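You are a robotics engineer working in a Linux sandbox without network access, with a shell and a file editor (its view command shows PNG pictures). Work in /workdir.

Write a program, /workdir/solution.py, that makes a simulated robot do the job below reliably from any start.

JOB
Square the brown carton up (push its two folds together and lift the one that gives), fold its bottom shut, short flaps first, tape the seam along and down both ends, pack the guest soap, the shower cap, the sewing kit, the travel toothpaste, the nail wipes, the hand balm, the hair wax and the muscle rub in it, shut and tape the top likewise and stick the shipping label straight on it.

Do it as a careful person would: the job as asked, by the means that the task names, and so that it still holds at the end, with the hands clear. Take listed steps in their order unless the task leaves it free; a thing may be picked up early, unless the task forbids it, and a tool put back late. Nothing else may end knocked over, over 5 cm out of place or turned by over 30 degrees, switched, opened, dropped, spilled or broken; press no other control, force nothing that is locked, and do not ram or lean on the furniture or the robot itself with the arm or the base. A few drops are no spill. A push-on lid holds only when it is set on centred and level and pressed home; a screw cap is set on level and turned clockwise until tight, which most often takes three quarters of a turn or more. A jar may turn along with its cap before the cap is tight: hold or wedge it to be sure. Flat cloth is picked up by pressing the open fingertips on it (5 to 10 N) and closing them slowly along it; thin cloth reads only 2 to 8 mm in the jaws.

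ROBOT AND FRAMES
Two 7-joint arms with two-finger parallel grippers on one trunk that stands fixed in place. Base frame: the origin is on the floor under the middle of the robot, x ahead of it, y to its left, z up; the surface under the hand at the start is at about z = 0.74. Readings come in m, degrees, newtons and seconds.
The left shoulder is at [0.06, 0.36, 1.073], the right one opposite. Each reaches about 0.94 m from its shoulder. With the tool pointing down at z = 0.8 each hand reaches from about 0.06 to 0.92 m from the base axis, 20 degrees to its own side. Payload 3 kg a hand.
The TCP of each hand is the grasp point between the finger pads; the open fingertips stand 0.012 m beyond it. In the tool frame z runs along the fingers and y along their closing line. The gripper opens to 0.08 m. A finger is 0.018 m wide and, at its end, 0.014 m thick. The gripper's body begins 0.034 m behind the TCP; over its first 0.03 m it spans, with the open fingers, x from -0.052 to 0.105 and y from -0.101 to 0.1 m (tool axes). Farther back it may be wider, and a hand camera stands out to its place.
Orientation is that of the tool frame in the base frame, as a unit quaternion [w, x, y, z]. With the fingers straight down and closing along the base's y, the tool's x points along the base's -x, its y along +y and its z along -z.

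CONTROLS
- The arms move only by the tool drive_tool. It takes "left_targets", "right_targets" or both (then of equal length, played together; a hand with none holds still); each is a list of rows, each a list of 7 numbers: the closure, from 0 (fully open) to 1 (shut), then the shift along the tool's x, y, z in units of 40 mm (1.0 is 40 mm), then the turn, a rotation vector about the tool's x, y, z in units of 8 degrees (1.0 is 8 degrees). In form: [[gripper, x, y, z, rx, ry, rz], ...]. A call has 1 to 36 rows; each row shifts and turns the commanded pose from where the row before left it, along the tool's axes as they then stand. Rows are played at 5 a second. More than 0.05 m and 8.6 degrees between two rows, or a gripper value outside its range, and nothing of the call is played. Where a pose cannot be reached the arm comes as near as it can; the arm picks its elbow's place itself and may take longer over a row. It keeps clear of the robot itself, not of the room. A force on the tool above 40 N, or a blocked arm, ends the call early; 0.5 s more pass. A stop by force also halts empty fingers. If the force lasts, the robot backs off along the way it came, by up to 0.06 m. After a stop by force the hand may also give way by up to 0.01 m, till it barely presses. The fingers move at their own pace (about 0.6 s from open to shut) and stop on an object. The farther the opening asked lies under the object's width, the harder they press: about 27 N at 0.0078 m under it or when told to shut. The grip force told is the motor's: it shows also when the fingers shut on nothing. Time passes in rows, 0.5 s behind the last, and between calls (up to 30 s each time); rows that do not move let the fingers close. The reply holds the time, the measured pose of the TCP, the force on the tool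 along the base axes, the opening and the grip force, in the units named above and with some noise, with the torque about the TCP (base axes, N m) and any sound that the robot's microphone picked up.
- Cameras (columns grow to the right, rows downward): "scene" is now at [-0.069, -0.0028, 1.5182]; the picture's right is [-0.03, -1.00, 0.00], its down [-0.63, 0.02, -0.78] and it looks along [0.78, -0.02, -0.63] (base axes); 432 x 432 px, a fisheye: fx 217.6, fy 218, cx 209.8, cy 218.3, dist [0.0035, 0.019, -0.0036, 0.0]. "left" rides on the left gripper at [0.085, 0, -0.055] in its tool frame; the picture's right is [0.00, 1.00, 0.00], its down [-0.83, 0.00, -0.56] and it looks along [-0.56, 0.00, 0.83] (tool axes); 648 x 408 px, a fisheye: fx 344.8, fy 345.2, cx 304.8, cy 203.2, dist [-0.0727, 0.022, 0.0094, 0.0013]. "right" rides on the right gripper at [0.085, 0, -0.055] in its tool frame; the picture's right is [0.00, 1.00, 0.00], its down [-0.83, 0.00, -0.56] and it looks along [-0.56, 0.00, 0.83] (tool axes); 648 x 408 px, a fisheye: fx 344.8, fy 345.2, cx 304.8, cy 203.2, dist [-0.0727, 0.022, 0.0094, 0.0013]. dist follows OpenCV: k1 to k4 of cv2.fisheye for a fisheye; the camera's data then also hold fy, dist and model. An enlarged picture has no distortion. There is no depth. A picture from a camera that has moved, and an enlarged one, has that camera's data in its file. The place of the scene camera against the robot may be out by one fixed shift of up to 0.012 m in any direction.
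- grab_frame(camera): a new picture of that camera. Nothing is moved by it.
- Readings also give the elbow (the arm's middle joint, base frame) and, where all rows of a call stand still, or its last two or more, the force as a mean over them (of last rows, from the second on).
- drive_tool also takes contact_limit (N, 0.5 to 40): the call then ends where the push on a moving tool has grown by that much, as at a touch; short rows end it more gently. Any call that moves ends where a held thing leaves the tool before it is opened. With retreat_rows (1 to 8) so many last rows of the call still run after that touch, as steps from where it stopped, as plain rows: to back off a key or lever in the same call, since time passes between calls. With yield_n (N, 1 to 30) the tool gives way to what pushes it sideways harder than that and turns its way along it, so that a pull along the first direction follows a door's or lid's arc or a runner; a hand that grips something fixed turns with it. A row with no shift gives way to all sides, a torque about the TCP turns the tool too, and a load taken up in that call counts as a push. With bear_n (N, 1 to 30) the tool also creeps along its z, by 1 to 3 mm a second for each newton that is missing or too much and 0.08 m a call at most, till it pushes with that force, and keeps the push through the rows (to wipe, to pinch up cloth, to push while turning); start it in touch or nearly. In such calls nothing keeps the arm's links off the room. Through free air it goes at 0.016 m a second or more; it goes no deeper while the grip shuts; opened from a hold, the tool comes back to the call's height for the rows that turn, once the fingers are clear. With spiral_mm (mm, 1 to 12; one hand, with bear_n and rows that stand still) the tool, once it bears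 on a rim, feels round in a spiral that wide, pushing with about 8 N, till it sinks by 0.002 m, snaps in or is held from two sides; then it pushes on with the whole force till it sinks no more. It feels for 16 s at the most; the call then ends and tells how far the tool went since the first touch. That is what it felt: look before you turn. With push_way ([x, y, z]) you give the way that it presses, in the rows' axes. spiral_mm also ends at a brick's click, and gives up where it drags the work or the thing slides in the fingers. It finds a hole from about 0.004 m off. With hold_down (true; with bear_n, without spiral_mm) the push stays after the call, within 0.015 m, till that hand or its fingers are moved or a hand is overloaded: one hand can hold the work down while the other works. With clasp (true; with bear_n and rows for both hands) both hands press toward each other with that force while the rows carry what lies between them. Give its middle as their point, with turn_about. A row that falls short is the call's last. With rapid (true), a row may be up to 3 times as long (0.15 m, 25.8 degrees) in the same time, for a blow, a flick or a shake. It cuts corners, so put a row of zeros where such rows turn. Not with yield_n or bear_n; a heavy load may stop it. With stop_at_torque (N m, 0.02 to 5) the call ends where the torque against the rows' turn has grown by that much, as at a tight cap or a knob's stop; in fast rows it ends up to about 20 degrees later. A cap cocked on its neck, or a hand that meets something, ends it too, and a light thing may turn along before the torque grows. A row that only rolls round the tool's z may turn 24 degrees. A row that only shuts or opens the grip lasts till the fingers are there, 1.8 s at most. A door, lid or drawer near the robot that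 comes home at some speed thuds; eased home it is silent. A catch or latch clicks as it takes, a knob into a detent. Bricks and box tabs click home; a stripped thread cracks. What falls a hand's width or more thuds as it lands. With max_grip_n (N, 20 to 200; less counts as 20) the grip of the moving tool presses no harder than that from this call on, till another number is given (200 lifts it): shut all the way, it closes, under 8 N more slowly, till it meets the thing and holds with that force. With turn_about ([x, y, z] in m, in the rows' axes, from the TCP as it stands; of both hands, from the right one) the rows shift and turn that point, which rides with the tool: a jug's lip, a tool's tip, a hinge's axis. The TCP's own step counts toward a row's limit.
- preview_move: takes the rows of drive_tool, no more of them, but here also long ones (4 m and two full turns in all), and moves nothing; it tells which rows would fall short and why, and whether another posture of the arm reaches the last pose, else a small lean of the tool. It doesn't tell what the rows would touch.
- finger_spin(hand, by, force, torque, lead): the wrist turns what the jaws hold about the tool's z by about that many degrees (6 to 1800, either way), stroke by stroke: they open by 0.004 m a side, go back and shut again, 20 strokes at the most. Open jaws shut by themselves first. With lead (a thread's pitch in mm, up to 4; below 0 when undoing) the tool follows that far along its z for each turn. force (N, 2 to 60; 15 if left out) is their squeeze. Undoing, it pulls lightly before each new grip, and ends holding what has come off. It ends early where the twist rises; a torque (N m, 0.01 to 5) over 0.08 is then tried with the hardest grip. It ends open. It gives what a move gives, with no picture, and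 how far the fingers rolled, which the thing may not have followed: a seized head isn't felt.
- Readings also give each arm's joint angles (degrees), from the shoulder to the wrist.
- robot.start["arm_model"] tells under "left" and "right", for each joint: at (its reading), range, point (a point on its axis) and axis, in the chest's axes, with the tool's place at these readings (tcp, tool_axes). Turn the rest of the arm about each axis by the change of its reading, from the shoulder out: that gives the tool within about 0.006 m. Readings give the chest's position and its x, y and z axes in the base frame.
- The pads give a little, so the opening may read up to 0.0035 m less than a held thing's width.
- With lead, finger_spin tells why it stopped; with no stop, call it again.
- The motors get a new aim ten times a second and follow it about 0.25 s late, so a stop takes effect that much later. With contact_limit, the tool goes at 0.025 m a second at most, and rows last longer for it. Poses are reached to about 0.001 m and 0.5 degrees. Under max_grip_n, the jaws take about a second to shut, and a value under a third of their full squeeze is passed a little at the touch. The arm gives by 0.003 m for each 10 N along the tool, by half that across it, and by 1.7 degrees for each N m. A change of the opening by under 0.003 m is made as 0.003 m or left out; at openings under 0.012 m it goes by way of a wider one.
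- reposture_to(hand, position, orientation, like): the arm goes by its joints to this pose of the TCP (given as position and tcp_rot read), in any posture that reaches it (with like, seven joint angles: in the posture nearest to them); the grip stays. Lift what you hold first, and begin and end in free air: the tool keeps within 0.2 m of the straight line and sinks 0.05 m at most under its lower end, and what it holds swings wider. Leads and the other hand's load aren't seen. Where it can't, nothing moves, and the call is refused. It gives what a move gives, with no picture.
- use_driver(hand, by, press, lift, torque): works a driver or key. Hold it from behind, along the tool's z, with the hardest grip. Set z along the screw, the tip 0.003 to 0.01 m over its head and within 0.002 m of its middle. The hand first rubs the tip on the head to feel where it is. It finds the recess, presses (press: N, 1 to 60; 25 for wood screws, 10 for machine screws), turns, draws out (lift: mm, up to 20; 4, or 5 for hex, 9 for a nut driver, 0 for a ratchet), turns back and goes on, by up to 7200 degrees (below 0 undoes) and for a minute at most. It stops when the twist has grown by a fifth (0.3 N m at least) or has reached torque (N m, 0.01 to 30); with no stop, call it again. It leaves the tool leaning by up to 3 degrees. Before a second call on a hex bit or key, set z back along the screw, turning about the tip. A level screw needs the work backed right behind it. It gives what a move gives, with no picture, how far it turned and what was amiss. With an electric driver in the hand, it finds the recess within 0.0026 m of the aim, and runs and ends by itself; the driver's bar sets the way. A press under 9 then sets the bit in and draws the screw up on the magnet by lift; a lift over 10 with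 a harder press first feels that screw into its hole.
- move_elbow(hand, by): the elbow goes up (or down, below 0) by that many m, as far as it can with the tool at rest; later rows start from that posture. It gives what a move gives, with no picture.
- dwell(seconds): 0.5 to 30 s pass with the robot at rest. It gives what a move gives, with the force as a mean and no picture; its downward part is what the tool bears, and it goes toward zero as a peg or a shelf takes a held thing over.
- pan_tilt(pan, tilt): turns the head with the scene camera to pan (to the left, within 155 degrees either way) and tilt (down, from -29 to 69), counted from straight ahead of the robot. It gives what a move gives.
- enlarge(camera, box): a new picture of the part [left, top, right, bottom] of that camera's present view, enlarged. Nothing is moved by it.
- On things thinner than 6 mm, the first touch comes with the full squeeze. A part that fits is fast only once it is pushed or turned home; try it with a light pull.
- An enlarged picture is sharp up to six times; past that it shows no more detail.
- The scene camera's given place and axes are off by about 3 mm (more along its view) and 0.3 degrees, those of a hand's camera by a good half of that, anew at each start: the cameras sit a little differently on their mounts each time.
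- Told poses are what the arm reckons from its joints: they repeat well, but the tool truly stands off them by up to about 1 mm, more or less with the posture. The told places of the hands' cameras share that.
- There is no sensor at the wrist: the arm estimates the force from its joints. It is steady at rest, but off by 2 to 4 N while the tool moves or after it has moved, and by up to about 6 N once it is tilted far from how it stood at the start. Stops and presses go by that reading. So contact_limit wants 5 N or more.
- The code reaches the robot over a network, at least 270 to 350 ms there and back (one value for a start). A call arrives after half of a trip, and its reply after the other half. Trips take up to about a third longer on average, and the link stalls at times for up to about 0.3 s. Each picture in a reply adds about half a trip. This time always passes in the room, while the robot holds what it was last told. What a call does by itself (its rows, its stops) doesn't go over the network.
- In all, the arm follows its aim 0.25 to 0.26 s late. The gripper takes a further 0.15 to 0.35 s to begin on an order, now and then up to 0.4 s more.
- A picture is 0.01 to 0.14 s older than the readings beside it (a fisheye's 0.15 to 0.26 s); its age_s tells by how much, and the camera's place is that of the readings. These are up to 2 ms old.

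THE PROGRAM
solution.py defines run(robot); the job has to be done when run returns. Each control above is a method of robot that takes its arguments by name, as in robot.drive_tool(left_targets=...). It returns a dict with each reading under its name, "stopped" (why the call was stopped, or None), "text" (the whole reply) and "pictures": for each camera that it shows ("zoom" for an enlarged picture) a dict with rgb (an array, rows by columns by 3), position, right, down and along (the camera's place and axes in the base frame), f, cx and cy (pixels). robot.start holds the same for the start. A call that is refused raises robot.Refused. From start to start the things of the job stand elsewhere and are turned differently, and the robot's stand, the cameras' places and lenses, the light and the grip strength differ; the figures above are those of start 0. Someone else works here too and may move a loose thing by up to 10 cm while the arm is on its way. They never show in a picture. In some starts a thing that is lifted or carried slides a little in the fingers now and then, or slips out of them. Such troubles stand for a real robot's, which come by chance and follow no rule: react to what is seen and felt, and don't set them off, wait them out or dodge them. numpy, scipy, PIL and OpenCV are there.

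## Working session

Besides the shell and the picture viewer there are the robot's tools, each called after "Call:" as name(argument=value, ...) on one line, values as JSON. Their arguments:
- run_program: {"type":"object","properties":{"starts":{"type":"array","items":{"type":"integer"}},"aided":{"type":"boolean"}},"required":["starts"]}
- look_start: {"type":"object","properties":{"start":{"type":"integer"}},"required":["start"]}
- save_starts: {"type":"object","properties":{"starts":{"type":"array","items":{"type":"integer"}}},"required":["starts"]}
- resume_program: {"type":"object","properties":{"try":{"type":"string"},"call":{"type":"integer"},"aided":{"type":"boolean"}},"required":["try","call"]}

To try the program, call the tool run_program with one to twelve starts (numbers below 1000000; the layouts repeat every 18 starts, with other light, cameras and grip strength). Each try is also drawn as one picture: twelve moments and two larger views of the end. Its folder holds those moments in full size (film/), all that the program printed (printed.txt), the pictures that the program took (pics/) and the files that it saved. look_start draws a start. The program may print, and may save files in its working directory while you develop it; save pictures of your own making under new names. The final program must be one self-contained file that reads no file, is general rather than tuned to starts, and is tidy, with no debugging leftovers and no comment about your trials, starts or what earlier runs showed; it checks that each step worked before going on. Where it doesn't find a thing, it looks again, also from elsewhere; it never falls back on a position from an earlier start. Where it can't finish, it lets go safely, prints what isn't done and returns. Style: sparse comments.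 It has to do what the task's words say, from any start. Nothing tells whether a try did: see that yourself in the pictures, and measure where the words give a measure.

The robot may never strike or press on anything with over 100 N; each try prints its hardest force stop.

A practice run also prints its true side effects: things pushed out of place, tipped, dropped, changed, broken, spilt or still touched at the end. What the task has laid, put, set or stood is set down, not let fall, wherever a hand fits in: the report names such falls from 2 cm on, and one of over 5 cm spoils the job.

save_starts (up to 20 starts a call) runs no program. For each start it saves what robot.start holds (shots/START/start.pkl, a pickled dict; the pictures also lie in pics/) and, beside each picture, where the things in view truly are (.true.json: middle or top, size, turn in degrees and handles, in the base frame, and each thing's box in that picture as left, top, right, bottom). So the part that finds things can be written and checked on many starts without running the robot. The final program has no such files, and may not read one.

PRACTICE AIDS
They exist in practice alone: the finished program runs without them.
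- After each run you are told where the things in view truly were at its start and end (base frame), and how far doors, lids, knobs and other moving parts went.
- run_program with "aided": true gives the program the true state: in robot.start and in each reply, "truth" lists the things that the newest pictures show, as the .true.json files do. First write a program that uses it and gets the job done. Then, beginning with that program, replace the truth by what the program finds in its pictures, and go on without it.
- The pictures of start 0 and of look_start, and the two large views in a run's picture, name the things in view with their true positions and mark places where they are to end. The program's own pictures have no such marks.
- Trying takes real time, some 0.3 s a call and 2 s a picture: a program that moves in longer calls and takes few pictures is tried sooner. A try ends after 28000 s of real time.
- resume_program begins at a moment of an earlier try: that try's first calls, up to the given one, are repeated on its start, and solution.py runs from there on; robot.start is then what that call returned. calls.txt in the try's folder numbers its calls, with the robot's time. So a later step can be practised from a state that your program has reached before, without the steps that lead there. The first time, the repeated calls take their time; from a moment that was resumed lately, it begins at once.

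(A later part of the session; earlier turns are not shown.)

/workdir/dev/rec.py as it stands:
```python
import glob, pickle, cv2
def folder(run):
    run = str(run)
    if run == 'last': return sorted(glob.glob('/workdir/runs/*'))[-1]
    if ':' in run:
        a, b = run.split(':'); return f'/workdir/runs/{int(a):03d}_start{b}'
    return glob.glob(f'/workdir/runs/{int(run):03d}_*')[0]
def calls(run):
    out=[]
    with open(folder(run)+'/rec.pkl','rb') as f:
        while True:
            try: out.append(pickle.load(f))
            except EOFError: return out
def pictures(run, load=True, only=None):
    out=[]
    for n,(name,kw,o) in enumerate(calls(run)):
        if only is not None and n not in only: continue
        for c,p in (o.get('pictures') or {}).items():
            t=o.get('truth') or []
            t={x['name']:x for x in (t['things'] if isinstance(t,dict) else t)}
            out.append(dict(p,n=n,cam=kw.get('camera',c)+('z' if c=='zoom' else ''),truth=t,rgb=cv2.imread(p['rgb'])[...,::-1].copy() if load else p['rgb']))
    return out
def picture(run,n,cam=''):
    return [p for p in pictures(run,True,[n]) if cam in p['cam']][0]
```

```bash
cd /workdir; python3 dev/show.py 46 4 400 239-250 266-290; cat dev/e24.py
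```

```text
21
A, B, TH = 0.22, 0.15, 0.0035
ROLLER = shift(0.1415, -0.0505, 0.029)
GRIP = tool([-0.042, -0.0175, 0.032], 0, 0)
def gun_at(point, travel, phi):
    t = np.array([np.cos(np.radians(travel)), np.sin(np.radians(travel)), 0]); c, s = np.cos(np.radians(phi)), np.sin(np.radians(phi))
    T = shift(point); T[:3, 0] = -c * UP - s * t; T[:3, 1] = -c * t + s * UP; T[:3, 2] = np.cross(T[:3, 0], T[:3, 1])
    return T @ inverse(ROLLER) @ GRIP
def run(robot):
    try: job(robot)
    except SystemExit: pass
def job(robot):
    r = Spy(robot); a = Arms(r)
    def drag(x, z): return tool([x, 0.035 + 0.09, z], 90), tool([x, 0.035 - 0.2, z], -90)
    a.go(*drag(.705, .775), open_left=.06, open_right=.06)
    a.go(*drag(.705, .7615), speed=.03, rest=1)
    a.go(*drag(.645, .7615), speed=.08, rest=1)
    a.go(*drag(.645, .78))
    C = shift(0.645, 0.036, 0.74)
    yl = 0.11; yr = -0.26
    L = lambda y, z, lean=10: C @ tool([0, y, z], 90, -lean) @ shift(-0.009, 0, -TIP)
    R = lambda y, z, lean=8: C @ tool([0, y, z], -90, lean) @ shift(-0.009, 0, -TIP)
    a.go(L(yl + .006, .03), R(yr - .006, .03), open_left=0.06, open_right=0.06)
    a.go(L(yl + .006, .0035), R(yr - .006, .002), speed=.03, rest=1)
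    a.go(L(yl - .016, .0035), R(yr + .016, .002), speed=.03, rest=2)
    def arc(t, sq=0.002):
        u = np.radians(t); s = -0.002 * np.clip(t - 35, 0, 40); lean = max(10, t - 31)
        return L(yl + s - sq + .002 + TH * np.sin(u) * (t > 30), np.interp(t, (15, 35), (.0005, .003)) + .018 * np.sin(np.radians(lean)), lean), R(s - 0.11 - 0.15 * np.cos(u) + sq, 0.15 * np.sin(u) - .004, 8 * np.clip((40 - t) / 30, 0, 1))
    def follow(ps, **k): a.go([p[0] for p in ps], [p[1] for p in ps], **k)
    follow([arc(t, q) for t, q in ((6, .016), (10, .014), (15, .010), (20, .007), (30, .004), (35, .003))], speed=.03, rest=2); snap(a, (0.62, 0, .80))
    def arc2(t, wall=None, s=.010, gap=0.):
        wall = np.interp(t, (35, 50, 60, 90, 120, 150), (35, 48, 52, 65, 82, 100)) if wall is None else wall
        way = lambda d: np.array([-np.cos(np.radians(d)), np.sin(np.radians(d))])
        foot = np.array([-0.11 + np.interp(t, (35, 90, 150), (0, -.02, .0)), TH])
        out = way(wall + 90) * (TH + gap)
        l = foot - A * way(wall - t) + s * way(wall) + out
        lean = 0.4 * max(0, t - 70)
        rr = foot + B * way(wall) - out - .007 * way(max(wall, 90 - lean))
        return L(l[0], l[1], max(10, wall - 28)), R(rr[0], rr[1], -lean)
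    for lo, hi, n in ((35, 35, 1), (40, 60, 5), (65, 90, 6), (95, 120, 6), (125, 137, 3)):
        follow([arc2(t) for t in np.linspace(lo, hi, n)], speed=.06, rest=2)
    follow([arc2(t) for t in np.linspace(130, 120, 2)] + [arc2(t, w) for t, w in ((110, 90), (100, 90), (90, 82))], speed=.06); snap(a, (0.62, 0, .80))
    a.go(shift(0, .03, .02) @ a.aim['left'], shift(0, -.03, .02) @ a.aim['right']); snap(a, (0.62, 0, .80))
    c = r.truth['brown carton']; th = r.truth['brown carton left wall']['now']
    # centre of the lying tube
    F = shift(c['centre'][0], c['centre'][1], .74) @ turn('z', c['yaw'] + 90) @ shift(0, -.075 * np.cos(np.radians(th)), TH + .075)
    def clasp(F, gap, roll0=-30, lean=80, up=.012):
        G = F @ shift(0, 0, up) @ turn('y', roll0)
        return [G @ tool([0, s * (A / 2 + TH + gap), 0], 90 * s, -lean) @ shift(-0.009, 0, -TIP) for s in (1, -1)]
    hi = clasp(shift(0, 0, .03) @ F, .04)
    a.go(*hi, open_left=.04, open_right=.04)
    a.go(*clasp(F, .012), speed=.1); snap(a, (0.62, 0, .82))
    a.go(*clasp(F, -.004), speed=.03, rest=2); snap(a, (0.62, 0, .82))
    Z = lambda z, t: shift(F[0, 3] + .02 * t / 90, F[1, 3], .74 + z) @ turn('z', (c['yaw'] + 90) * (1 - t / 90)) @ turn('y', t)
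    a.go(*clasp(F, -.007), speed=.03, rest=2)
    for z, t in ((.12, 0), (.16, 15), (.16, 24), (.16, 28), (.16, 40), (.16, 60), (.14, 90)):
        a.go(*clasp(Z(z, t), -.007), speed=.08, spin=20, rest=1); snap(a, (0.62, 0, .85))
    a.go(*clasp(Z(.127, 90), -.007), speed=.02, rest=2); snap(a, (0.62, 0, .85))
    a.go(*clasp(Z(.127, 90), .04), speed=.1, rest=2); snap(a, (0.62, 0, .85))
    c = r.truth['brown carton inside']['centre'] if 'centre' in r.truth['brown carton inside'] else r.truth['brown carton inside']['top']
    U = shift(c[0], c[1], .866)
    def short(t, gap=0., rr=.035):
        u = np.radians(t); o = TH / 2 + gap
        y = A / 2 + TH / 2 - rr * np.sin(u) + o * np.cos(u) + .053 - .013 * np.clip((t - 80) / 20, 0, 1) * 0
        return [U @ tool([0, s * y, .047 + rr * np.cos(u) + o * np.sin(u) + TIP]) for s in (1, -1)]
    a.go(*[shift(0, 0, .06) @ p for p in short(0, .03)], open_left=.08, open_right=.08)
    a.go(*short(0, .015)); snap(a, (0.66, 0, .9))
    for top in (45, 90, 120):
        follow([short(t) for t in np.linspace(0, top, 7)], speed=.05, rest=2); snap(a, (0.66, 0, .9))
        follow([short(t) for t in np.linspace(top, 0, 7)] + [short(0, .015)], speed=.08); snap(a, (0.66, 0, .9))
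    follow([short(t) for t in np.linspace(50, 150, 9)], speed=.05, rest=2); snap(a, (0.66, 0, .9))
    follow([short(t) for t in np.linspace(150, 60, 7)] + [[shift(0, s * .03, .09) @ p for s, p in zip((1, -1), short(60))]], speed=.08); snap(a, (0.66, 0, .9))
    pinch = lambda U, up: U @ tool([-B / 2 - TH / 2, 0, .126 - .015 + up], 90)
    a.go(pinch(U, .05), tool([.55, -.3, 1.05]), open_left=.04)
    a.go(pinch(U, 0), speed=.08); a.go(open_left=0, rest=4)
    V = lambda t: shift(-.022 * t / 90, 0, .002) @ U @ turn('z', -t)
    a.go([pinch(V(t), 0) for t in np.linspace(0, 90, 7)], spin=30); U = shift(0, 0, -.002) @ V(90)
    a.go(pinch(U, 0), speed=.02); a.go(open_left=.04, rest=3); a.go(pinch(U, .05)); snap(a, (0.66, 0, .9))
    W = U @ turn('z', 90)
    def long(t, gap=0., rr=.05, lean=30):
        u = np.radians(t); o = TH / 2 + gap; lean = np.interp(t, (0, 90), (45, 30))
        y = B / 2 + TH / 2 - rr * np.sin(u) + o * np.cos(u); z = .051 + rr * np.cos(u) + o * np.sin(u)
        # pivot on the middle of the fingertip, lifted off by its half width
        lift = .009 * abs(np.cos(u + np.radians(lean)))
        return [W @ tool([0, s * (y + lift * np.cos(u)), z + lift * np.sin(u)], -90 * s, lean) @ shift(0, 0, -TIP) for s in (1, -1)]
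    a.go(*[shift(0, 0, .06) @ p for p in long(0, .04)], open_left=.06, open_right=.06)
    a.go(*long(0, .012))
    follow([long(t) for t in np.linspace(0, 90, 10)], speed=.05, rest=1)
    follow([long(t) for t in np.linspace(80, 30, 5)] + [[shift(0, s * .03, .05) @ p for s, p in zip((1, -1), long(30))]], speed=.08); snap(a, (0.66, 0, .9))
    W = shift(U[0, 3], U[1, 3], .866); TOP = .0528; END = .1135; RR = .012
    r.say(W[:3, 3], r.truth.get('tape gun'))
    G = shift(0.720, -0.339, 0.74) @ turn('z', 3); H = G @ GRIP
    hold = lambda z: W @ tool([-.08, 0, TOP + z], 0, 20) @ shift(0.009, 0, -TIP)
    go0 = a.go
    def go(*p, **k):
        if go0(*p, **k): snap(a, (0.64, 0, .9)); a.look('left'); a.look('right'); raise SystemExit
    a.go = go
    side = lambda z: W @ tool([0, .05, TOP + z], -90, 40) @ shift(0.009, 0, -TIP)
    a.go(hold(.08), shift(0, 0, .12) @ H, open_left=.07, open_right=.05)
    a.go(hold(.035), H, speed=.08, rest=1)
    a.go(hold(.015), speed=.05, open_left=.058)
    a.go(hold(-.003), speed=.03, rest=2, open_left=.05); snap(a, (0.64, 0, .9))
    a.go(open_right=0, rest=3)
    a.go(right=shift(0, 0, .25) @ H, speed=.12)
    Q = lambda x, z, phi: W @ gun_at([x, 0, z], 180, phi)
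    def see(): snap(a, (0.66, 0, .94), 50); a.look('left')
    a.go(right=shift(0, -.15, 0) @ Q(END + .025, TOP + .05, 0))
    a.go(right=[Q(END + .025, TOP + .05, 0), Q(END + .025, TOP - .065, 0)], speed=.1)
    a.go(right=Q(END + RR + .004, TOP - .065, 0), speed=.05)
    a.go(right=Q(END + RR - .007, TOP - .065, 0), speed=.02, rest=3)
    a.go(right=Q(END + RR - .007, TOP, 0), speed=.03, rest=3)
    a.go(right=[Q(END + RR - .007, TOP + RR, 0), Q(END - .002, TOP + RR + .001, 0)], speed=.03, rest=3); see()
    a.go(right=[Q(END - .008, TOP + RR + .001, 0), Q(END - .015, TOP + RR - .004, 0)], speed=.03, rest=3)
    a.go(right=Q(END - .04, TOP + RR - .004, 0), speed=.03, rest=3); see()
    a.go([hold(.02), side(.02)]); a.go(side(-.003), speed=.03, rest=2); see()
    a.go(right=Q(0, TOP + RR - .004, 5), speed=.04, rest=3); see()
    a.go(right=Q(-END + .015, TOP + RR - .004, 10), speed=.04, rest=3); see()
    a.go(right=[Q(-END + .015 - .015 * k, TOP + RR - .004, 10 + 50 * k) for k in np.linspace(0, 1, 6)], speed=.08, spin=20, rest=3); see()
    a.go(right=[Q(-END - (RR - .002) * np.sin(u), TOP + (RR - .004) * np.cos(u), 60) for u in np.radians([0, 30, 60, 90])], speed=.03, rest=3)
    a.go(right=[Q(-END - RR + .005, TOP - .015, 60), Q(-END - RR + .005, TOP - .07, 60)], speed=.03, rest=3); see()
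    for d, h, phi in ((.005, -.07, 60), (.005, -.04, 55), (0, -.04, 45), (-.002, -.04, 40)):
        a.go(right=Q(-END - RR - d, TOP + h, phi), speed=.04, spin=15, rest=2)
    a.go(right=shift(-.04, 0, .02) @ a.aim['right'])
    a.go(right=[shift(0, -.14, .05) @ a.aim['right'], shift(-.03, 0, .2) @ H, shift(0, 0, .03) @ H], left=side(.04))
    a.go(right=shift(0, 0, .001) @ H, speed=.03, rest=2); a.go(open_right=.06, rest=2); a.go(right=shift(0, 0, .15) @ H); snap(a, (0.64, 0, .85))
    def centre():
        c = r.truth['brown carton']['centre']; return np.array([c[0], c[1] - .0768, c[2]])
    def clasp2(G, gap, lean=80):
        return [G @ tool([0, s * (B / 2 + TH + gap), 0], 90 * s, -lean) @ shift(-0.009, 0, -TIP) for s in (1, -1)]
    def quarter(C, grip, end):
        a.go(*clasp2(shift(0, 0, .05) @ C @ grip, .05), open_left=.04, open_right=.04)
        a.go(*clasp2(C @ grip, .012), speed=.1)
        a.go(*clasp2(C @ grip, -.007), speed=.03, rest=2); snap(a, (0.64, 0, .85))
        at = lambda t, z: shift(C[0, 3], C[1, 3], z) @ turn('y', t) @ grip
        follow([clasp2(at(t, z), -.007) for t, z in ((0, C[2, 3] + .02), (15, .92), (45, .925), (75, .92), (90, end + .015))], speed=.08, spin=25, rest=1); snap(a, (0.64, 0, .85))
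        a.go(*clasp2(at(90, end), -.007), speed=.02, rest=2)
        a.go(*clasp2(at(90, end), .03), speed=.08); snap(a, (0.64, 0, .85))
    c = centre()
    quarter(shift(c), shift(0, 0, .015) @ turn('y', -55), .74 + END + .0005)
    quarter(shift(c[0], c[1], .74 + END), shift(-.04, 0, 0) @ turn('y', -90), .74 + TOP + .001)
    a.go(tool([.55, .3, 1.05]), tool([.55, -.3, 1.05])); snap(a, (0.64, 0, .85))
    U = shift(.65, .0065, .7928) @ turn('z', -1)
    def ends(t, side, gap=0., rr=.035):
        u = np.radians(t); o = side * (TH / 2 + gap)
        x = A / 2 + TH / 2 - rr * np.sin(u) + o * np.cos(u) + (.053 if side > 0 else np.interp(t, (-110, -80), (.040, .040)))
        return [U @ turn('z', -90) @ tool([0, s * x, .047 + rr * np.cos(u) + o * np.sin(u) + TIP], 0) for s in (1, -1)]
    def sides(t, side, gap=0., rr=.045, lean=0):
        u = np.radians(t); o = side * (TH / 2 + gap + .009 * abs(np.cos(u + np.radians(lean))))
        y = B / 2 + TH / 2 - rr * np.sin(u) + o * np.cos(u); z = .051 + rr * np.cos(u) + o * np.sin(u)
        return [U @ tool([0, s * y, z], -90 * s, lean) @ shift(0, 0, -TIP) for s in (1, -1)]
    up = lambda ps, h: [shift(0, 0, h) @ p for p in ps]
    sn = lambda: snap(a, (0.64, 0, .85))
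    def yaw(U, hand, s, by, h0):
        P = lambda t, up: U @ turn('z', t) @ tool([0, s * (B / 2 + TH / 2), .111 + up], h0)
        k = lambda p, **o: a.go(**{hand: p}, **o); w = 'open_' + hand
        k(P(0, .05), **{w: .04}); k(P(0, 0), speed=.08); a.go(**{w: 0}, rest=3)
        k([P(t, .001) for t in np.linspace(0, by, 7)], spin=30); k(P(by, 0), speed=.02); a.go(**{w: .04}, rest=2); k(P(by, .06))
        return U @ turn('z', by)
    def long_in(t, lean, gap=0., rr=.05):
        # t<0: finger's side on the flap's edge
        u = np.radians(t); l = np.radians(lean)
        if t >= -lean: return sides(t, 1, gap, rr, lean)
    def push(t, s, gap=0.):
        lean = 30; u = np.radians(t); l = np.radians(lean)
        if t > -lean: return sides(t, 1, gap, .05, lean)[0 if s > 0 else 1]
        y = B / 2 + TH / 2 - .075 * np.sin(u) + TH / 2 + gap; z = .051 + .075 * np.cos(u)
        return U @ tool([0, s * y, z], -90 * s, lean) @ shift(0.009, 0, .025 - TIP)
    def short2(t, gap=0., rr=.04):
        u = np.radians(t); o = TH / 2 + gap
        x = A / 2 + TH / 2 - rr * np.sin(u) + o * np.cos(u); z = .047 + rr * np.cos(u) + o * np.sin(u)
        return [U @ tool([-x - .053, 0, z], 90, -20) @ shift(0, 0, -TIP), U @ tool([x + .013, 0, z], -90, -20) @ shift(0, 0, -TIP)]
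    a.go(*up(sides(0, -1, .016, .045, 15), .06), open_left=.06, open_right=.06); a.go(*sides(0, -1, .016, .045, 15), speed=.1); sn()
    for top in (-90, -125, -145):
        follow([sides(t, -1, .01 * (t > -10), .045, 15) for t in np.linspace(0 if top == -90 else -40, top, 9)], speed=.06, rest=2); sn()
        follow([sides(t, -1, 0, .045, 15) for t in np.linspace(top, -30, 7)], speed=.1); sn()
    a.go(*up(sides(-30, -1, .0, .045, 15), .08))
    def short3(t, gap=0., rr=.05):
        u = np.radians(t); out = []
        for s, w, off in ((-1, .013, .0465), (1, .026, 0)):
            o = TH / 2 + gap + w / 2 * abs(np.cos(u)) + .003 * np.sin(u)
            x = A / 2 + TH / 2 - rr * np.sin(u) + o * np.cos(u); z = .047 + rr * np.cos(u) + o * np.sin(u)
            out.append(U @ tool([s * (x + off), 0, z], -90 * s, -20) @ shift(0, 0, -TIP))
        return out
    def edge(t, s, gap, lean=20):
        u = np.radians(t); rr = .075 + gap
        return U @ tool([0, s * (B / 2 + TH / 2 - rr * np.sin(u)), .051 + rr * np.cos(u) + TH / 2 * np.sin(u)], -90 * s, lean) @ shift(0, 0, -TIP)
    a.go(*[shift(0, s * .05, .07) @ p for s, p in zip((1, -1), short3(0, .012))], open_left=.08, open_right=0)
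    a.go(*up(short3(0, .012), .06)); a.go(*short3(0, .012), speed=.1)
    follow([short3(t) for t in np.linspace(0, 127, 9)], speed=.06, rest=2); sn()
    follow([short3(t) for t in np.linspace(127, 40, 7)], speed=.1); a.go(*up(short3(40), .07)); sn()
    U = shift(.654, .0062, .7928) @ turn('z', -1)
    def shove(t, s, gap=0., lean=45, x=0.):
        u, l = np.radians(t), np.radians(lean)
        d, n = np.array([-np.sin(u), np.cos(u)]), np.array([np.cos(u), np.sin(u)])
        f, g = np.array([-np.sin(l), -np.cos(l)]), np.array([-np.cos(l), np.sin(l)])
        h = np.array([B / 2 + TH / 2, .051]) + n * (TH / 2)
        p = h + .075 * d + .015 * f - (.009 + gap) * g if t < -lean else h + np.interp(t, (-lean, 20), (.06, .048)) * d + n * (.009 * abs(n @ g) + gap)
        return U @ tool([x, s * p[0], p[1]], -90 * s, lean) @ shift(0, 0, -TIP)
    body = lambda z: U @ tool([0, .042, .0488 + z], -90, -5) @ shift(0, 0, .034)
    a.go(shift(0, .12, 0) @ a.aim['left'], shift(0, -.12, 0) @ a.aim['right'])
    a.go(shift(0, .08, 0) @ body(.14), shift(0, -.03, .08) @ shove(-78, -1, .02, x=.06), open_left=0, open_right=.05)
    a.go(body(.12))
    a.go(body(.05), shove(-78, -1, .02, x=.06), speed=.1); sn()
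    a.go([body(.01), body(-.006)], speed=.04, rest=2); sn()
    a.go(right=[shove(t, -1, x=.06) for t in np.linspace(-78, 62, 13)], speed=.08, rest=2); sn()
    a.go(body(.1), speed=.08); sn()
    U = shift(.6545, .008, .7928) @ turn('z', -1)
    a.go(shift(0, .03, .1) @ shove(-78, 1, .02), [shove(t, -1, x=.06) for t in (70, 80, 88)], speed=.1, rest=1, open_left=.05); sn()
    a.go(shove(-78, 1, .02), shove(90, -1, -.003, x=.06), speed=.1, rest=2); sn()
    a.go([shove(t, 1) for t in np.linspace(-78, 80, 14)], speed=.08, rest=2); sn()
    a.go([shove(t, 1) for t in np.linspace(70, -20, 6)] + [shift(0, .02, .05) @ shove(-20, 1)], speed=.1); sn()
    def straddle(t, gap=0., w=.05):
        u = np.radians(t); rr = .048
        y = B / 2 + TH / 2 - rr * np.sin(u) + (TH / 2 + gap) * np.cos(u); z = .051 + rr * np.cos(u) + (TH / 2 + gap) * np.sin(u)
        return U @ tool([-.08, y - w / 2, z], 0, 20) @ shift(0.009, 0, -TIP)
    a.go(shift(0, 0, .05) @ straddle(0, .012), open_left=.058); a.go(straddle(0, .012), speed=.1); sn()
    a.go([straddle(t, 0, .058) for t in np.linspace(0, 80, 7)], speed=.06, rest=2); sn()
    a.go(straddle(90, -.003, .058), speed=.03, rest=2); sn()
    W = U; g = r.truth['red tape gun']; r.say(g)
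    H = shift(g['centre'][0], g['centre'][1], .74) @ turn('z', g['yaw']) @ GRIP
    a.go(right=shift(0, -.08, .08) @ a.aim['right']); sn()
    a.go(right=shift(0, 0, .12) @ H); a.go(right=H, speed=.08, rest=1); a.go(open_right=0, rest=3)
    a.go(right=shift(0, 0, .18) @ H, speed=.12)
    def see(): snap(a, (0.64, 0, .87), 50); a.look('left')
    a.go(right=shift(0, -.15, 0) @ Q(END + .025, TOP + .05, 0))
    a.go(right=[Q(END + .025, TOP + .05, 0), Q(END + .025, TOP - .065, 0)], speed=.1)
    a.go(right=Q(END + RR + .004, TOP - .065, 0), speed=.05)
    a.go(right=Q(END + RR - .007, TOP - .065, 0), speed=.02, rest=3)
    a.go(right=Q(END + RR - .007, TOP, 0), speed=.03, rest=3)
    a.go(right=[Q(END + RR - .007, TOP + RR, 0), Q(END - .002, TOP + RR + .001, 0)], speed=.03, rest=3); see()
    a.go(right=[Q(END - .008, TOP + RR + .001, 0), Q(END - .015, TOP + RR - .004, 0)], speed=.03, rest=3)
    a.go(right=Q(END - .04, TOP + RR - .004, 0), speed=.03, rest=3); see()
    a.go([hold(.02), side(.02)]); a.go(side(-.001), speed=.03, rest=2); see()
    a.go(right=Q(0, TOP + RR - .004, 5), speed=.04, rest=3); see()
    a.go(right=Q(-END + .015, TOP + RR - .004, 10), speed=.04, rest=3); see()
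    a.go(right=[Q(-END + .015 - .015 * k, TOP + RR - .004, 10 + 50 * k) for k in np.linspace(0, 1, 6)], speed=.08, spin=20, rest=3); see()
    a.go(right=[Q(-END - (RR - .002) * np.sin(u), TOP + (RR - .004) * np.cos(u), 60) for u in np.radians([0, 30, 60, 90])], speed=.03, rest=3)
    a.go(right=[Q(-END - RR + .005, TOP - .015, 60), Q(-END - RR + .005, TOP - .07, 60)], speed=.03, rest=3); see()
    for d, h, phi in ((.005, -.07, 60), (.005, -.04, 55), (0, -.04, 45), (-.002, -.04, 40)):
        a.go(right=Q(-END - RR - d, TOP + h, phi), speed=.04, spin=15, rest=2)
    a.go(right=shift(-.04, 0, .02) @ a.aim['right'])
    a.go(right=[shift(0, -.14, .08) @ a.aim['right'], shift(-.03, 0, .2) @ H, shift(0, 0, .03) @ H], left=side(.04))
    a.go(right=shift(0, 0, .001) @ H, speed=.03, rest=2); a.go(open_right=.06, rest=2); a.go(right=shift(0, 0, .15) @ H); see()
    Lb = shift(.795, -.455, .815)
    pinch = lambda back, b=34: Lb @ tool([-.0285, 0, 0], 0, 90 - b, 90) @ shift(0, 0, -.0175 - back)
    def repo(hand, T, like):
        x, y, z, w = Rotation.from_matrix(T[:3, :3]).as_quat()
        a.now = r.reposture_to(hand=hand, position=T[:3, 3].tolist(), orientation=[w, x, y, z], like=like); a.aim[hand] = T
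    def lab(half=25): snap(a, a.aim['right'][:3, 3] + [.03, 0, -.02], half); a.look('right'); r.say(r.fresh.get('shipping label'))
    a.go(tool([.55, .35, 1.0]), open_right=.05)
    repo('right', shift(0, 0, .1) @ pinch(.05), [-30, 45, 15, 100, 135, 20, -65]); lab(30)
    a.go(right=pinch(.04), speed=.1); a.go(right=pinch(0), speed=.04); lab()
    a.go(open_right=0, rest=4); lab()
    a.go(right=[shift(-.01, 0, .02) @ pinch(0), shift(-.03, 0, .12) @ pinch(0)], speed=.05); lab()
    Wl = shift(.654, .013, .8456) @ turn('z', 1) @ shift(0, -.036, 0)
    lay = lambda b, x, h: Wl @ tool([x, 0, h], 0, 90 - b, 90)
    repo('right', tool([.6, -.25, 1.02], 170), [10, 10, 10, 115, 0, 55, -150])
    repo('right', lay(35, -.011, .14), [40, 35, -5, 115, -114, 32, -117])
    a.go(left=tool([.66, .14, .885], -90, 55))
    def lab2(): a.look('left'); a.look('right'); r.say(r.fresh.get('shipping label'))
    lab2()
    for b, x, h in ((35, -.011, .085), (35, -.014, .072), (42, -.026, .056), (50, -.035, .038), (58, -.038, .022)):
        a.go(right=lay(b, x, h), speed=.04, spin=15); lab2()
    pin = lambda z: Wl @ tool([.0725, .028, z], -90, 45) @ shift(0.009, 0, -TIP)
    a.go(shift(0, .1, 0) @ pin(.05), open_left=.052); a.go(pin(.012), speed=.1); a.go(pin(-.002), speed=.03, rest=2); lab()
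    a.go(open_right=.012, rest=3)
    for x, h in ((-.044, .021), (-.05, .021), (-.056, .021), (-.064, .022), (-.08, .025)):
        a.go(right=lay(58, x, h), speed=.02, rest=2); a.look('right'); r.say(r.fresh.get('shipping label'))
    a.go(right=lay(58, -.1, .08)); a.go(pin(.05)); lab()
```

View /tmp/a.png

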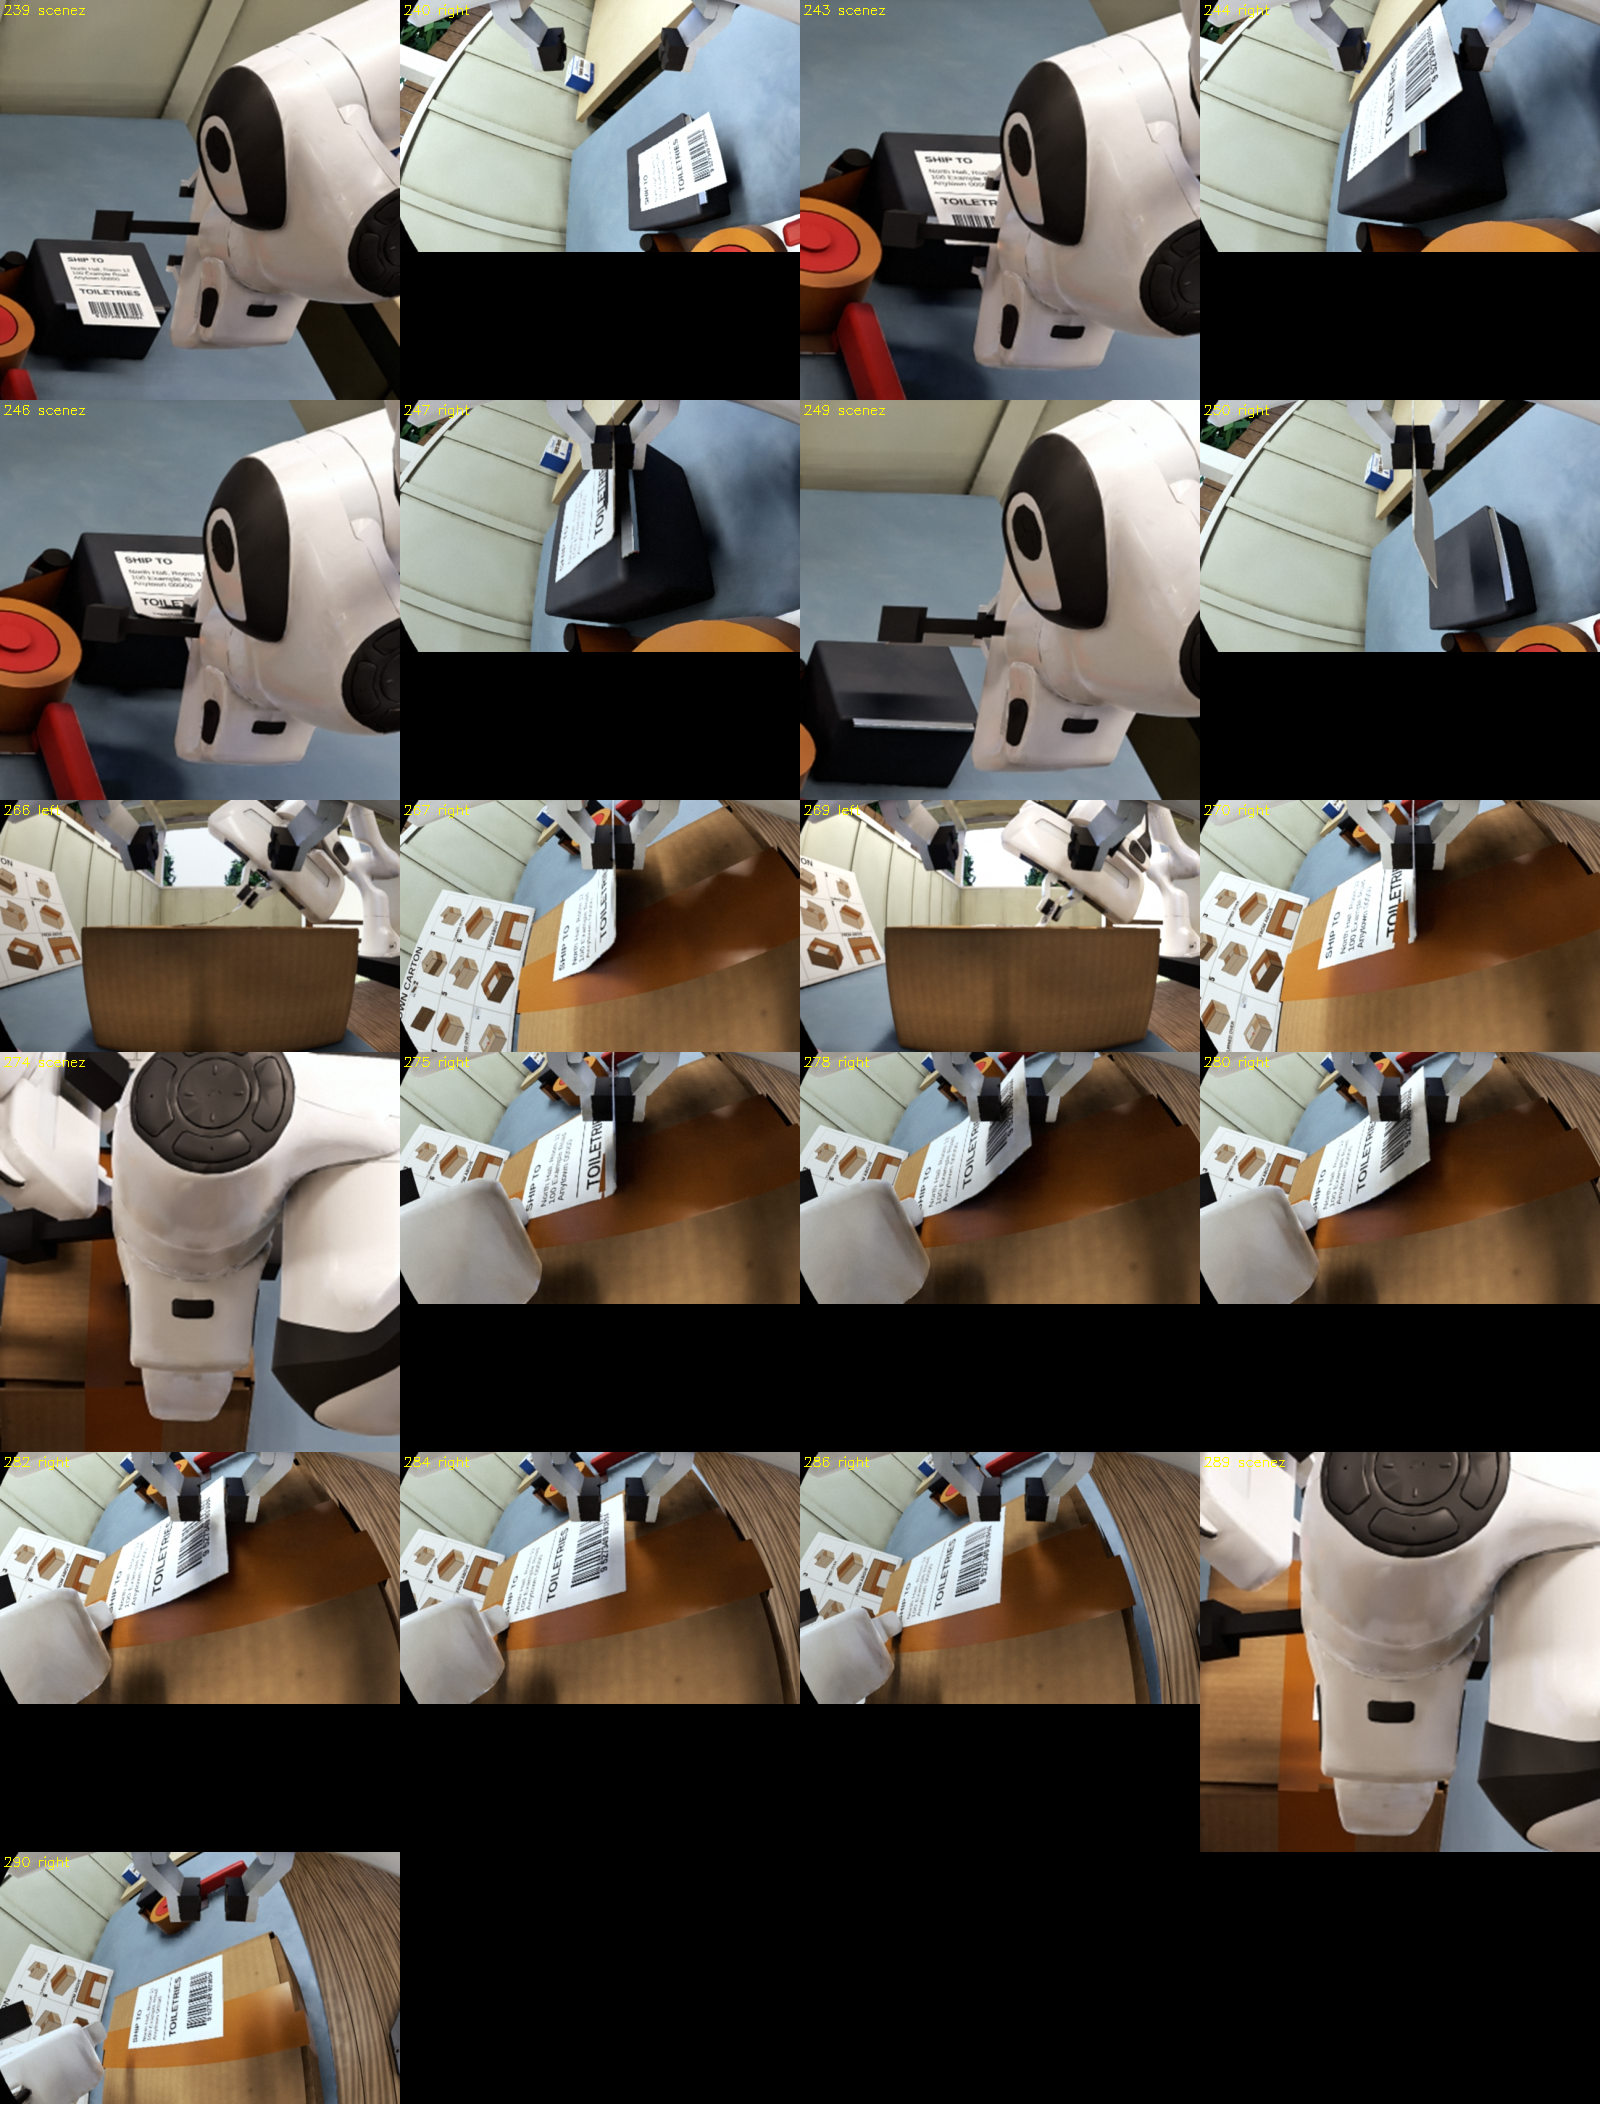

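```bash
cd /workdir; wc -l src/*; cat src/a_base.py; cat src/e_arms.py
```

```text
  128 src/a_base.py
   47 src/b_shapes.py
  171 src/c_see.py
  119 src/d_find.py
  109 src/e_arms.py
   93 src/f_plan.py
  101 src/g_poses.py
  574 src/h_job.py
   26 src/z_run.py
 1368 total
"""Squares a flat carton up, tapes its bottom, packs it, tapes its top and labels it."""
from dataclasses import dataclass

import cv2
import numpy as np
from scipy.spatial.transform import Rotation

SIDE = {'left': 1, 'right': -1}
TABLE = 0.74
TIP, HALF_FINGER = 0.012, 0.009

LONG, WIDE, CARD, FLAP = 0.22, 0.15, 0.0035, 0.075
LONG_CREASE, SHORT_CREASE = 0.051, 0.047  # above the carton's middle
TOP, END, FLANK = 0.0528, LONG / 2 + CARD, WIDE / 2 + CARD
TALL = LONG_CREASE + FLAP
LABEL_HEIGHT, LABEL_LONG, LABEL_WIDE = 0.075, 0.114, 0.076

# name: size, hue, least strength of colour, range of lightness
GOODS = {
    'guest soap': ((.062, .042, .026), 89, .4, (-3, 1)),
    'shower cap': ((.060, .040, .024), -58, .3, (0, 1)),
    'sewing kit': ((.064, .042, .022), 6, .85, (-.45, 1)),
    'travel toothpaste': ((.084, .028, .026), -168, .5, (-3, 1)),
    'nail wipes': ((.070, .030, .030), -38, .6, (-3, 0)),
    'hand balm': ((.040, .040, .036), -107, .4, (-3, 1)),
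    'hair wax': ((.040, .040, .036), -7, .45, (-3, -.25)),
    'muscle rub': ((.040, .040, .036), 143, .45, (-3, 1)),
}
# name: where in the carton its middle goes, and how far behind that the fingers hold it
BERTHS = {
    'guest soap': (0, -.023, -.008), 'shower cap': (.07, -.023, .017), 'sewing kit': (-.07, -.023, .017),
    'travel toothpaste': (.047, -.027, 0), 'nail wipes': (-.047, -.027, 0),
    'hand balm': (.052, .023, 0), 'hair wax': (.005, .023, 0), 'muscle rub': (-.052, .023, 0),
}
CARD_HUE, TAPE_HUE, GUN_HUE = 5, 11, -35


class Trouble(Exception):
    pass


# ---------------------------------------------------------------- geometry

def shift(x, y=None, z=None):
    T = np.eye(4)
    T[:3, 3] = x if y is None else (x, y, z)
    return T


def turn(axis, degrees):
    T = np.eye(4)
    i, j = {'x': (1, 2), 'y': (2, 0), 'z': (0, 1)}[axis]
    T[i, i] = T[j, j] = cos(degrees)
    T[j, i], T[i, j] = sin(degrees), -sin(degrees)
    return T


def sin(degrees):
    return np.sin(np.radians(degrees))


def cos(degrees):
    return np.cos(np.radians(degrees))


def wrap(degrees, period=360):
    return (degrees + period / 2) % period - period / 2


def flat(x, y, yaw, z=TABLE):
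    return shift(x, y, z) @ turn('z', yaw)


def yaw_of(T):
    return np.degrees(np.arctan2(T[1, 0], T[0, 0]))


def apply(T, points):
    return np.asarray(points, float) @ T[:3, :3].T + T[:3, 3]


def inverse(T):
    return np.linalg.inv(T)


def rotvec(T):
    return Rotation.from_matrix(T[:3, :3]).as_rotvec()


def apart(A, B):
    D = inverse(A) @ B
    return np.linalg.norm(D[:3, 3]), np.degrees(np.linalg.norm(rotvec(D)))


def blend(A, B, share):
    T = shift(A[:3, 3] + (B[:3, 3] - A[:3, 3]) * share)
    T[:3, :3] = A[:3, :3] @ Rotation.from_rotvec(rotvec(inverse(A) @ B) * share).as_matrix()
    return T


def raised(T, by):
    return shift(0, 0, by) @ T


def tool(point, heading=0., lean=0., roll=0.):
    """Fingers down, then leant so that they point along `heading`. Unless rolled, the camera is behind them."""
    return shift(point) @ turn('z', heading) @ turn('y', 180 - lean) @ turn('z', roll)


def fingertip(point, heading=0., lean=0., edge=0):
    """The tool with its tip at a point: the tip's middle, or its edge toward (1) or away from (-1) the heading."""
    return tool(point, heading, lean) @ shift(edge * HALF_FINGER, 0, -TIP)


def both(path):
    return {hand: path(side) for hand, side in SIDE.items()}


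def block(xs, ys, zs):
    return np.array([[x, y, z] for x in xs for y in ys for z in zs], float)


def drum(x, y, radius, zs):
    return np.array([[x + radius * cos(a), y + radius * sin(a), z] for a in range(0, 360, 20) for z in zs])


def placed(T, parts):
    return [apply(T, part) for part in parts]


# ---------------------------------------------------------------- moving

def heading_of(T):
    return np.degrees(np.arctan2(-T[..., 1, 0] - T[..., 0, 1], T[..., 1, 1] - T[..., 0, 0]))


def from_shoulder(hand, point):
    return point - (.06, .36 * SIDE[hand], 1.073)


def twist(hand, T):
    """How far the wrist is rolled from the middle of its range."""
    out = from_shoulder(hand, T[..., :3, 3])
    return wrap(heading_of(T) - np.degrees(np.arctan2(out[..., 1], out[..., 0])) + 45 * SIDE[hand])


def reachable(hand, T, limit=.708):
    wrist = from_shoulder(hand, T[..., :3, 3] - .2104 * T[..., :3, 2])
    along = (wrist * T[..., :3, 2]).sum(-1)
    across = np.sqrt((wrist ** 2).sum(-1) - along ** 2)
    return (np.hypot(along, across - .088) < limit) & (abs(twist(hand, T)) < 155)


def sweep(hand, A, B):
    """Poses from A to B, with the wrist rolling the way round that it can."""
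    by = wrap(heading_of(B) - heading_of(A))
    if max(A[2, 2], B[2, 2]) < -.6:
        by += 360 * round((twist(hand, B) - twist(hand, A) - by) / 360)
    return [blend(A, B @ turn('z', by), share) @ turn('z', -by * share) for share in np.linspace(0, 1, 5)]


class Arms:
    def __init__(self, robot):
        self.robot, self.now, self.said = robot, robot.start, ''
        self.aim = {hand: self.pose(hand) for hand in SIDE}
        self.opening = {hand: self.width(hand) for hand in SIDE}

    def pose(self, hand):
        T = shift(self.now[hand + '_position'])
        T[:3, :3] = Rotation.from_quat(np.roll(self.now[hand + '_tcp_rot'], -1)).as_matrix()
        return T

    def width(self, hand):
        return self.now[hand + '_width']

    def force(self, hand):
        return np.array(self.now[hand + '_force'])

    def view(self, hand):
        return View(self.robot.grab_frame(camera=hand)['pictures'][hand], self.pose(hand), self.width(hand))

    def sync(self, *hands):
        for hand in hands:
            self.aim[hand] = self.pose(hand)

    def row(self, hand, T):
        step, self.aim[hand] = inverse(self.aim[hand]) @ T, T
        return [float(v) for v in (np.clip(1 - self.opening[hand] / .08, 0, 1), *step[:3, 3] / .04, *np.degrees(rotvec(step)) / 8)]

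    def go(self, left=None, right=None, speed=.22, spin=40., rest=0, **options):
        """Drives the hands, in step, through a pose or a list of poses each."""
        paths = {hand: [self.aim[hand], *np.reshape(path, (-1, 4, 4))]
                 for hand, path in zip(SIDE, (left, right)) if path is not None}
        legs = max(map(len, paths.values())) - 1
        paths = {hand: path + path[-1:] * (legs + 2 - len(path)) for hand, path in paths.items()}
        rows = [5 * max(max(np.divide(apart(*path[i:i + 2]), (speed, spin))) for path in paths.values()) for i in range(legs)]
        marks = np.cumsum([0] + [n + 1e-9 if n < 2 else np.ceil(n) for n in rows])
        steps = np.interp(np.linspace(0, marks[-1], int(np.ceil(marks[-1])) + 1)[1:], marks, range(legs + 1))
        steps = [*steps] + [legs] * rest
        for first in range(0, len(steps), 36):
            targets = {hand + '_targets': [self.row(hand, blend(*path[int(s):int(s) + 2], s % 1)) for s in steps[first:first + 36]]
                       for hand, path in paths.items()}
            self.now = self.robot.drive_tool(**targets, **options)
            self.said += self.now['text']
            if self.now['stopped']:
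                self.sync(*paths)
                raise Trouble(self.now['stopped'])
            if 'out of reach' in self.now['text']:
                self.sync(*paths)
        if any((np.array(apart(self.aim[hand], path[-1])) > (.006, 4)).any() for hand, path in paths.items()):
            raise Trouble('a pose is out of reach')

    def travel(self, height, speed=.22, **goals):
        """Up to a height, across and down to the goals, all of it in free air."""
        def lifted(T):
            return raised(T, max(0, height - T[2, 3]))
        self.go(**{hand: sweep(hand, lifted(self.aim[hand]), lifted(goal)) + [goal] for hand, goal in goals.items()},
                speed=speed, rest=1)
        self.sync(*goals)

    def move_by(self, speed=.15, **shifts):
        self.go(**{hand: shift(by) @ self.aim[hand] for hand, by in shifts.items()}, speed=speed)

    def jaws(self, hand, opening):
        self.opening[hand] = opening
        self.go(**{hand: self.aim[hand]}, rest=3)
        return self.width(hand)

    def reposture(self, hand, T, like):
        try:
            self.now = self.robot.reposture_to(hand=hand, position=T[:3, 3].tolist(), like=like,
                                               orientation=np.roll(Rotation.from_matrix(T[:3, :3]).as_quat(), 1).tolist())
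        except self.robot.Refused as refusal:
            raise Trouble(str(refusal))
        self.sync(hand)
        if self.now['stopped']:
            raise Trouble(self.now['stopped'])
```

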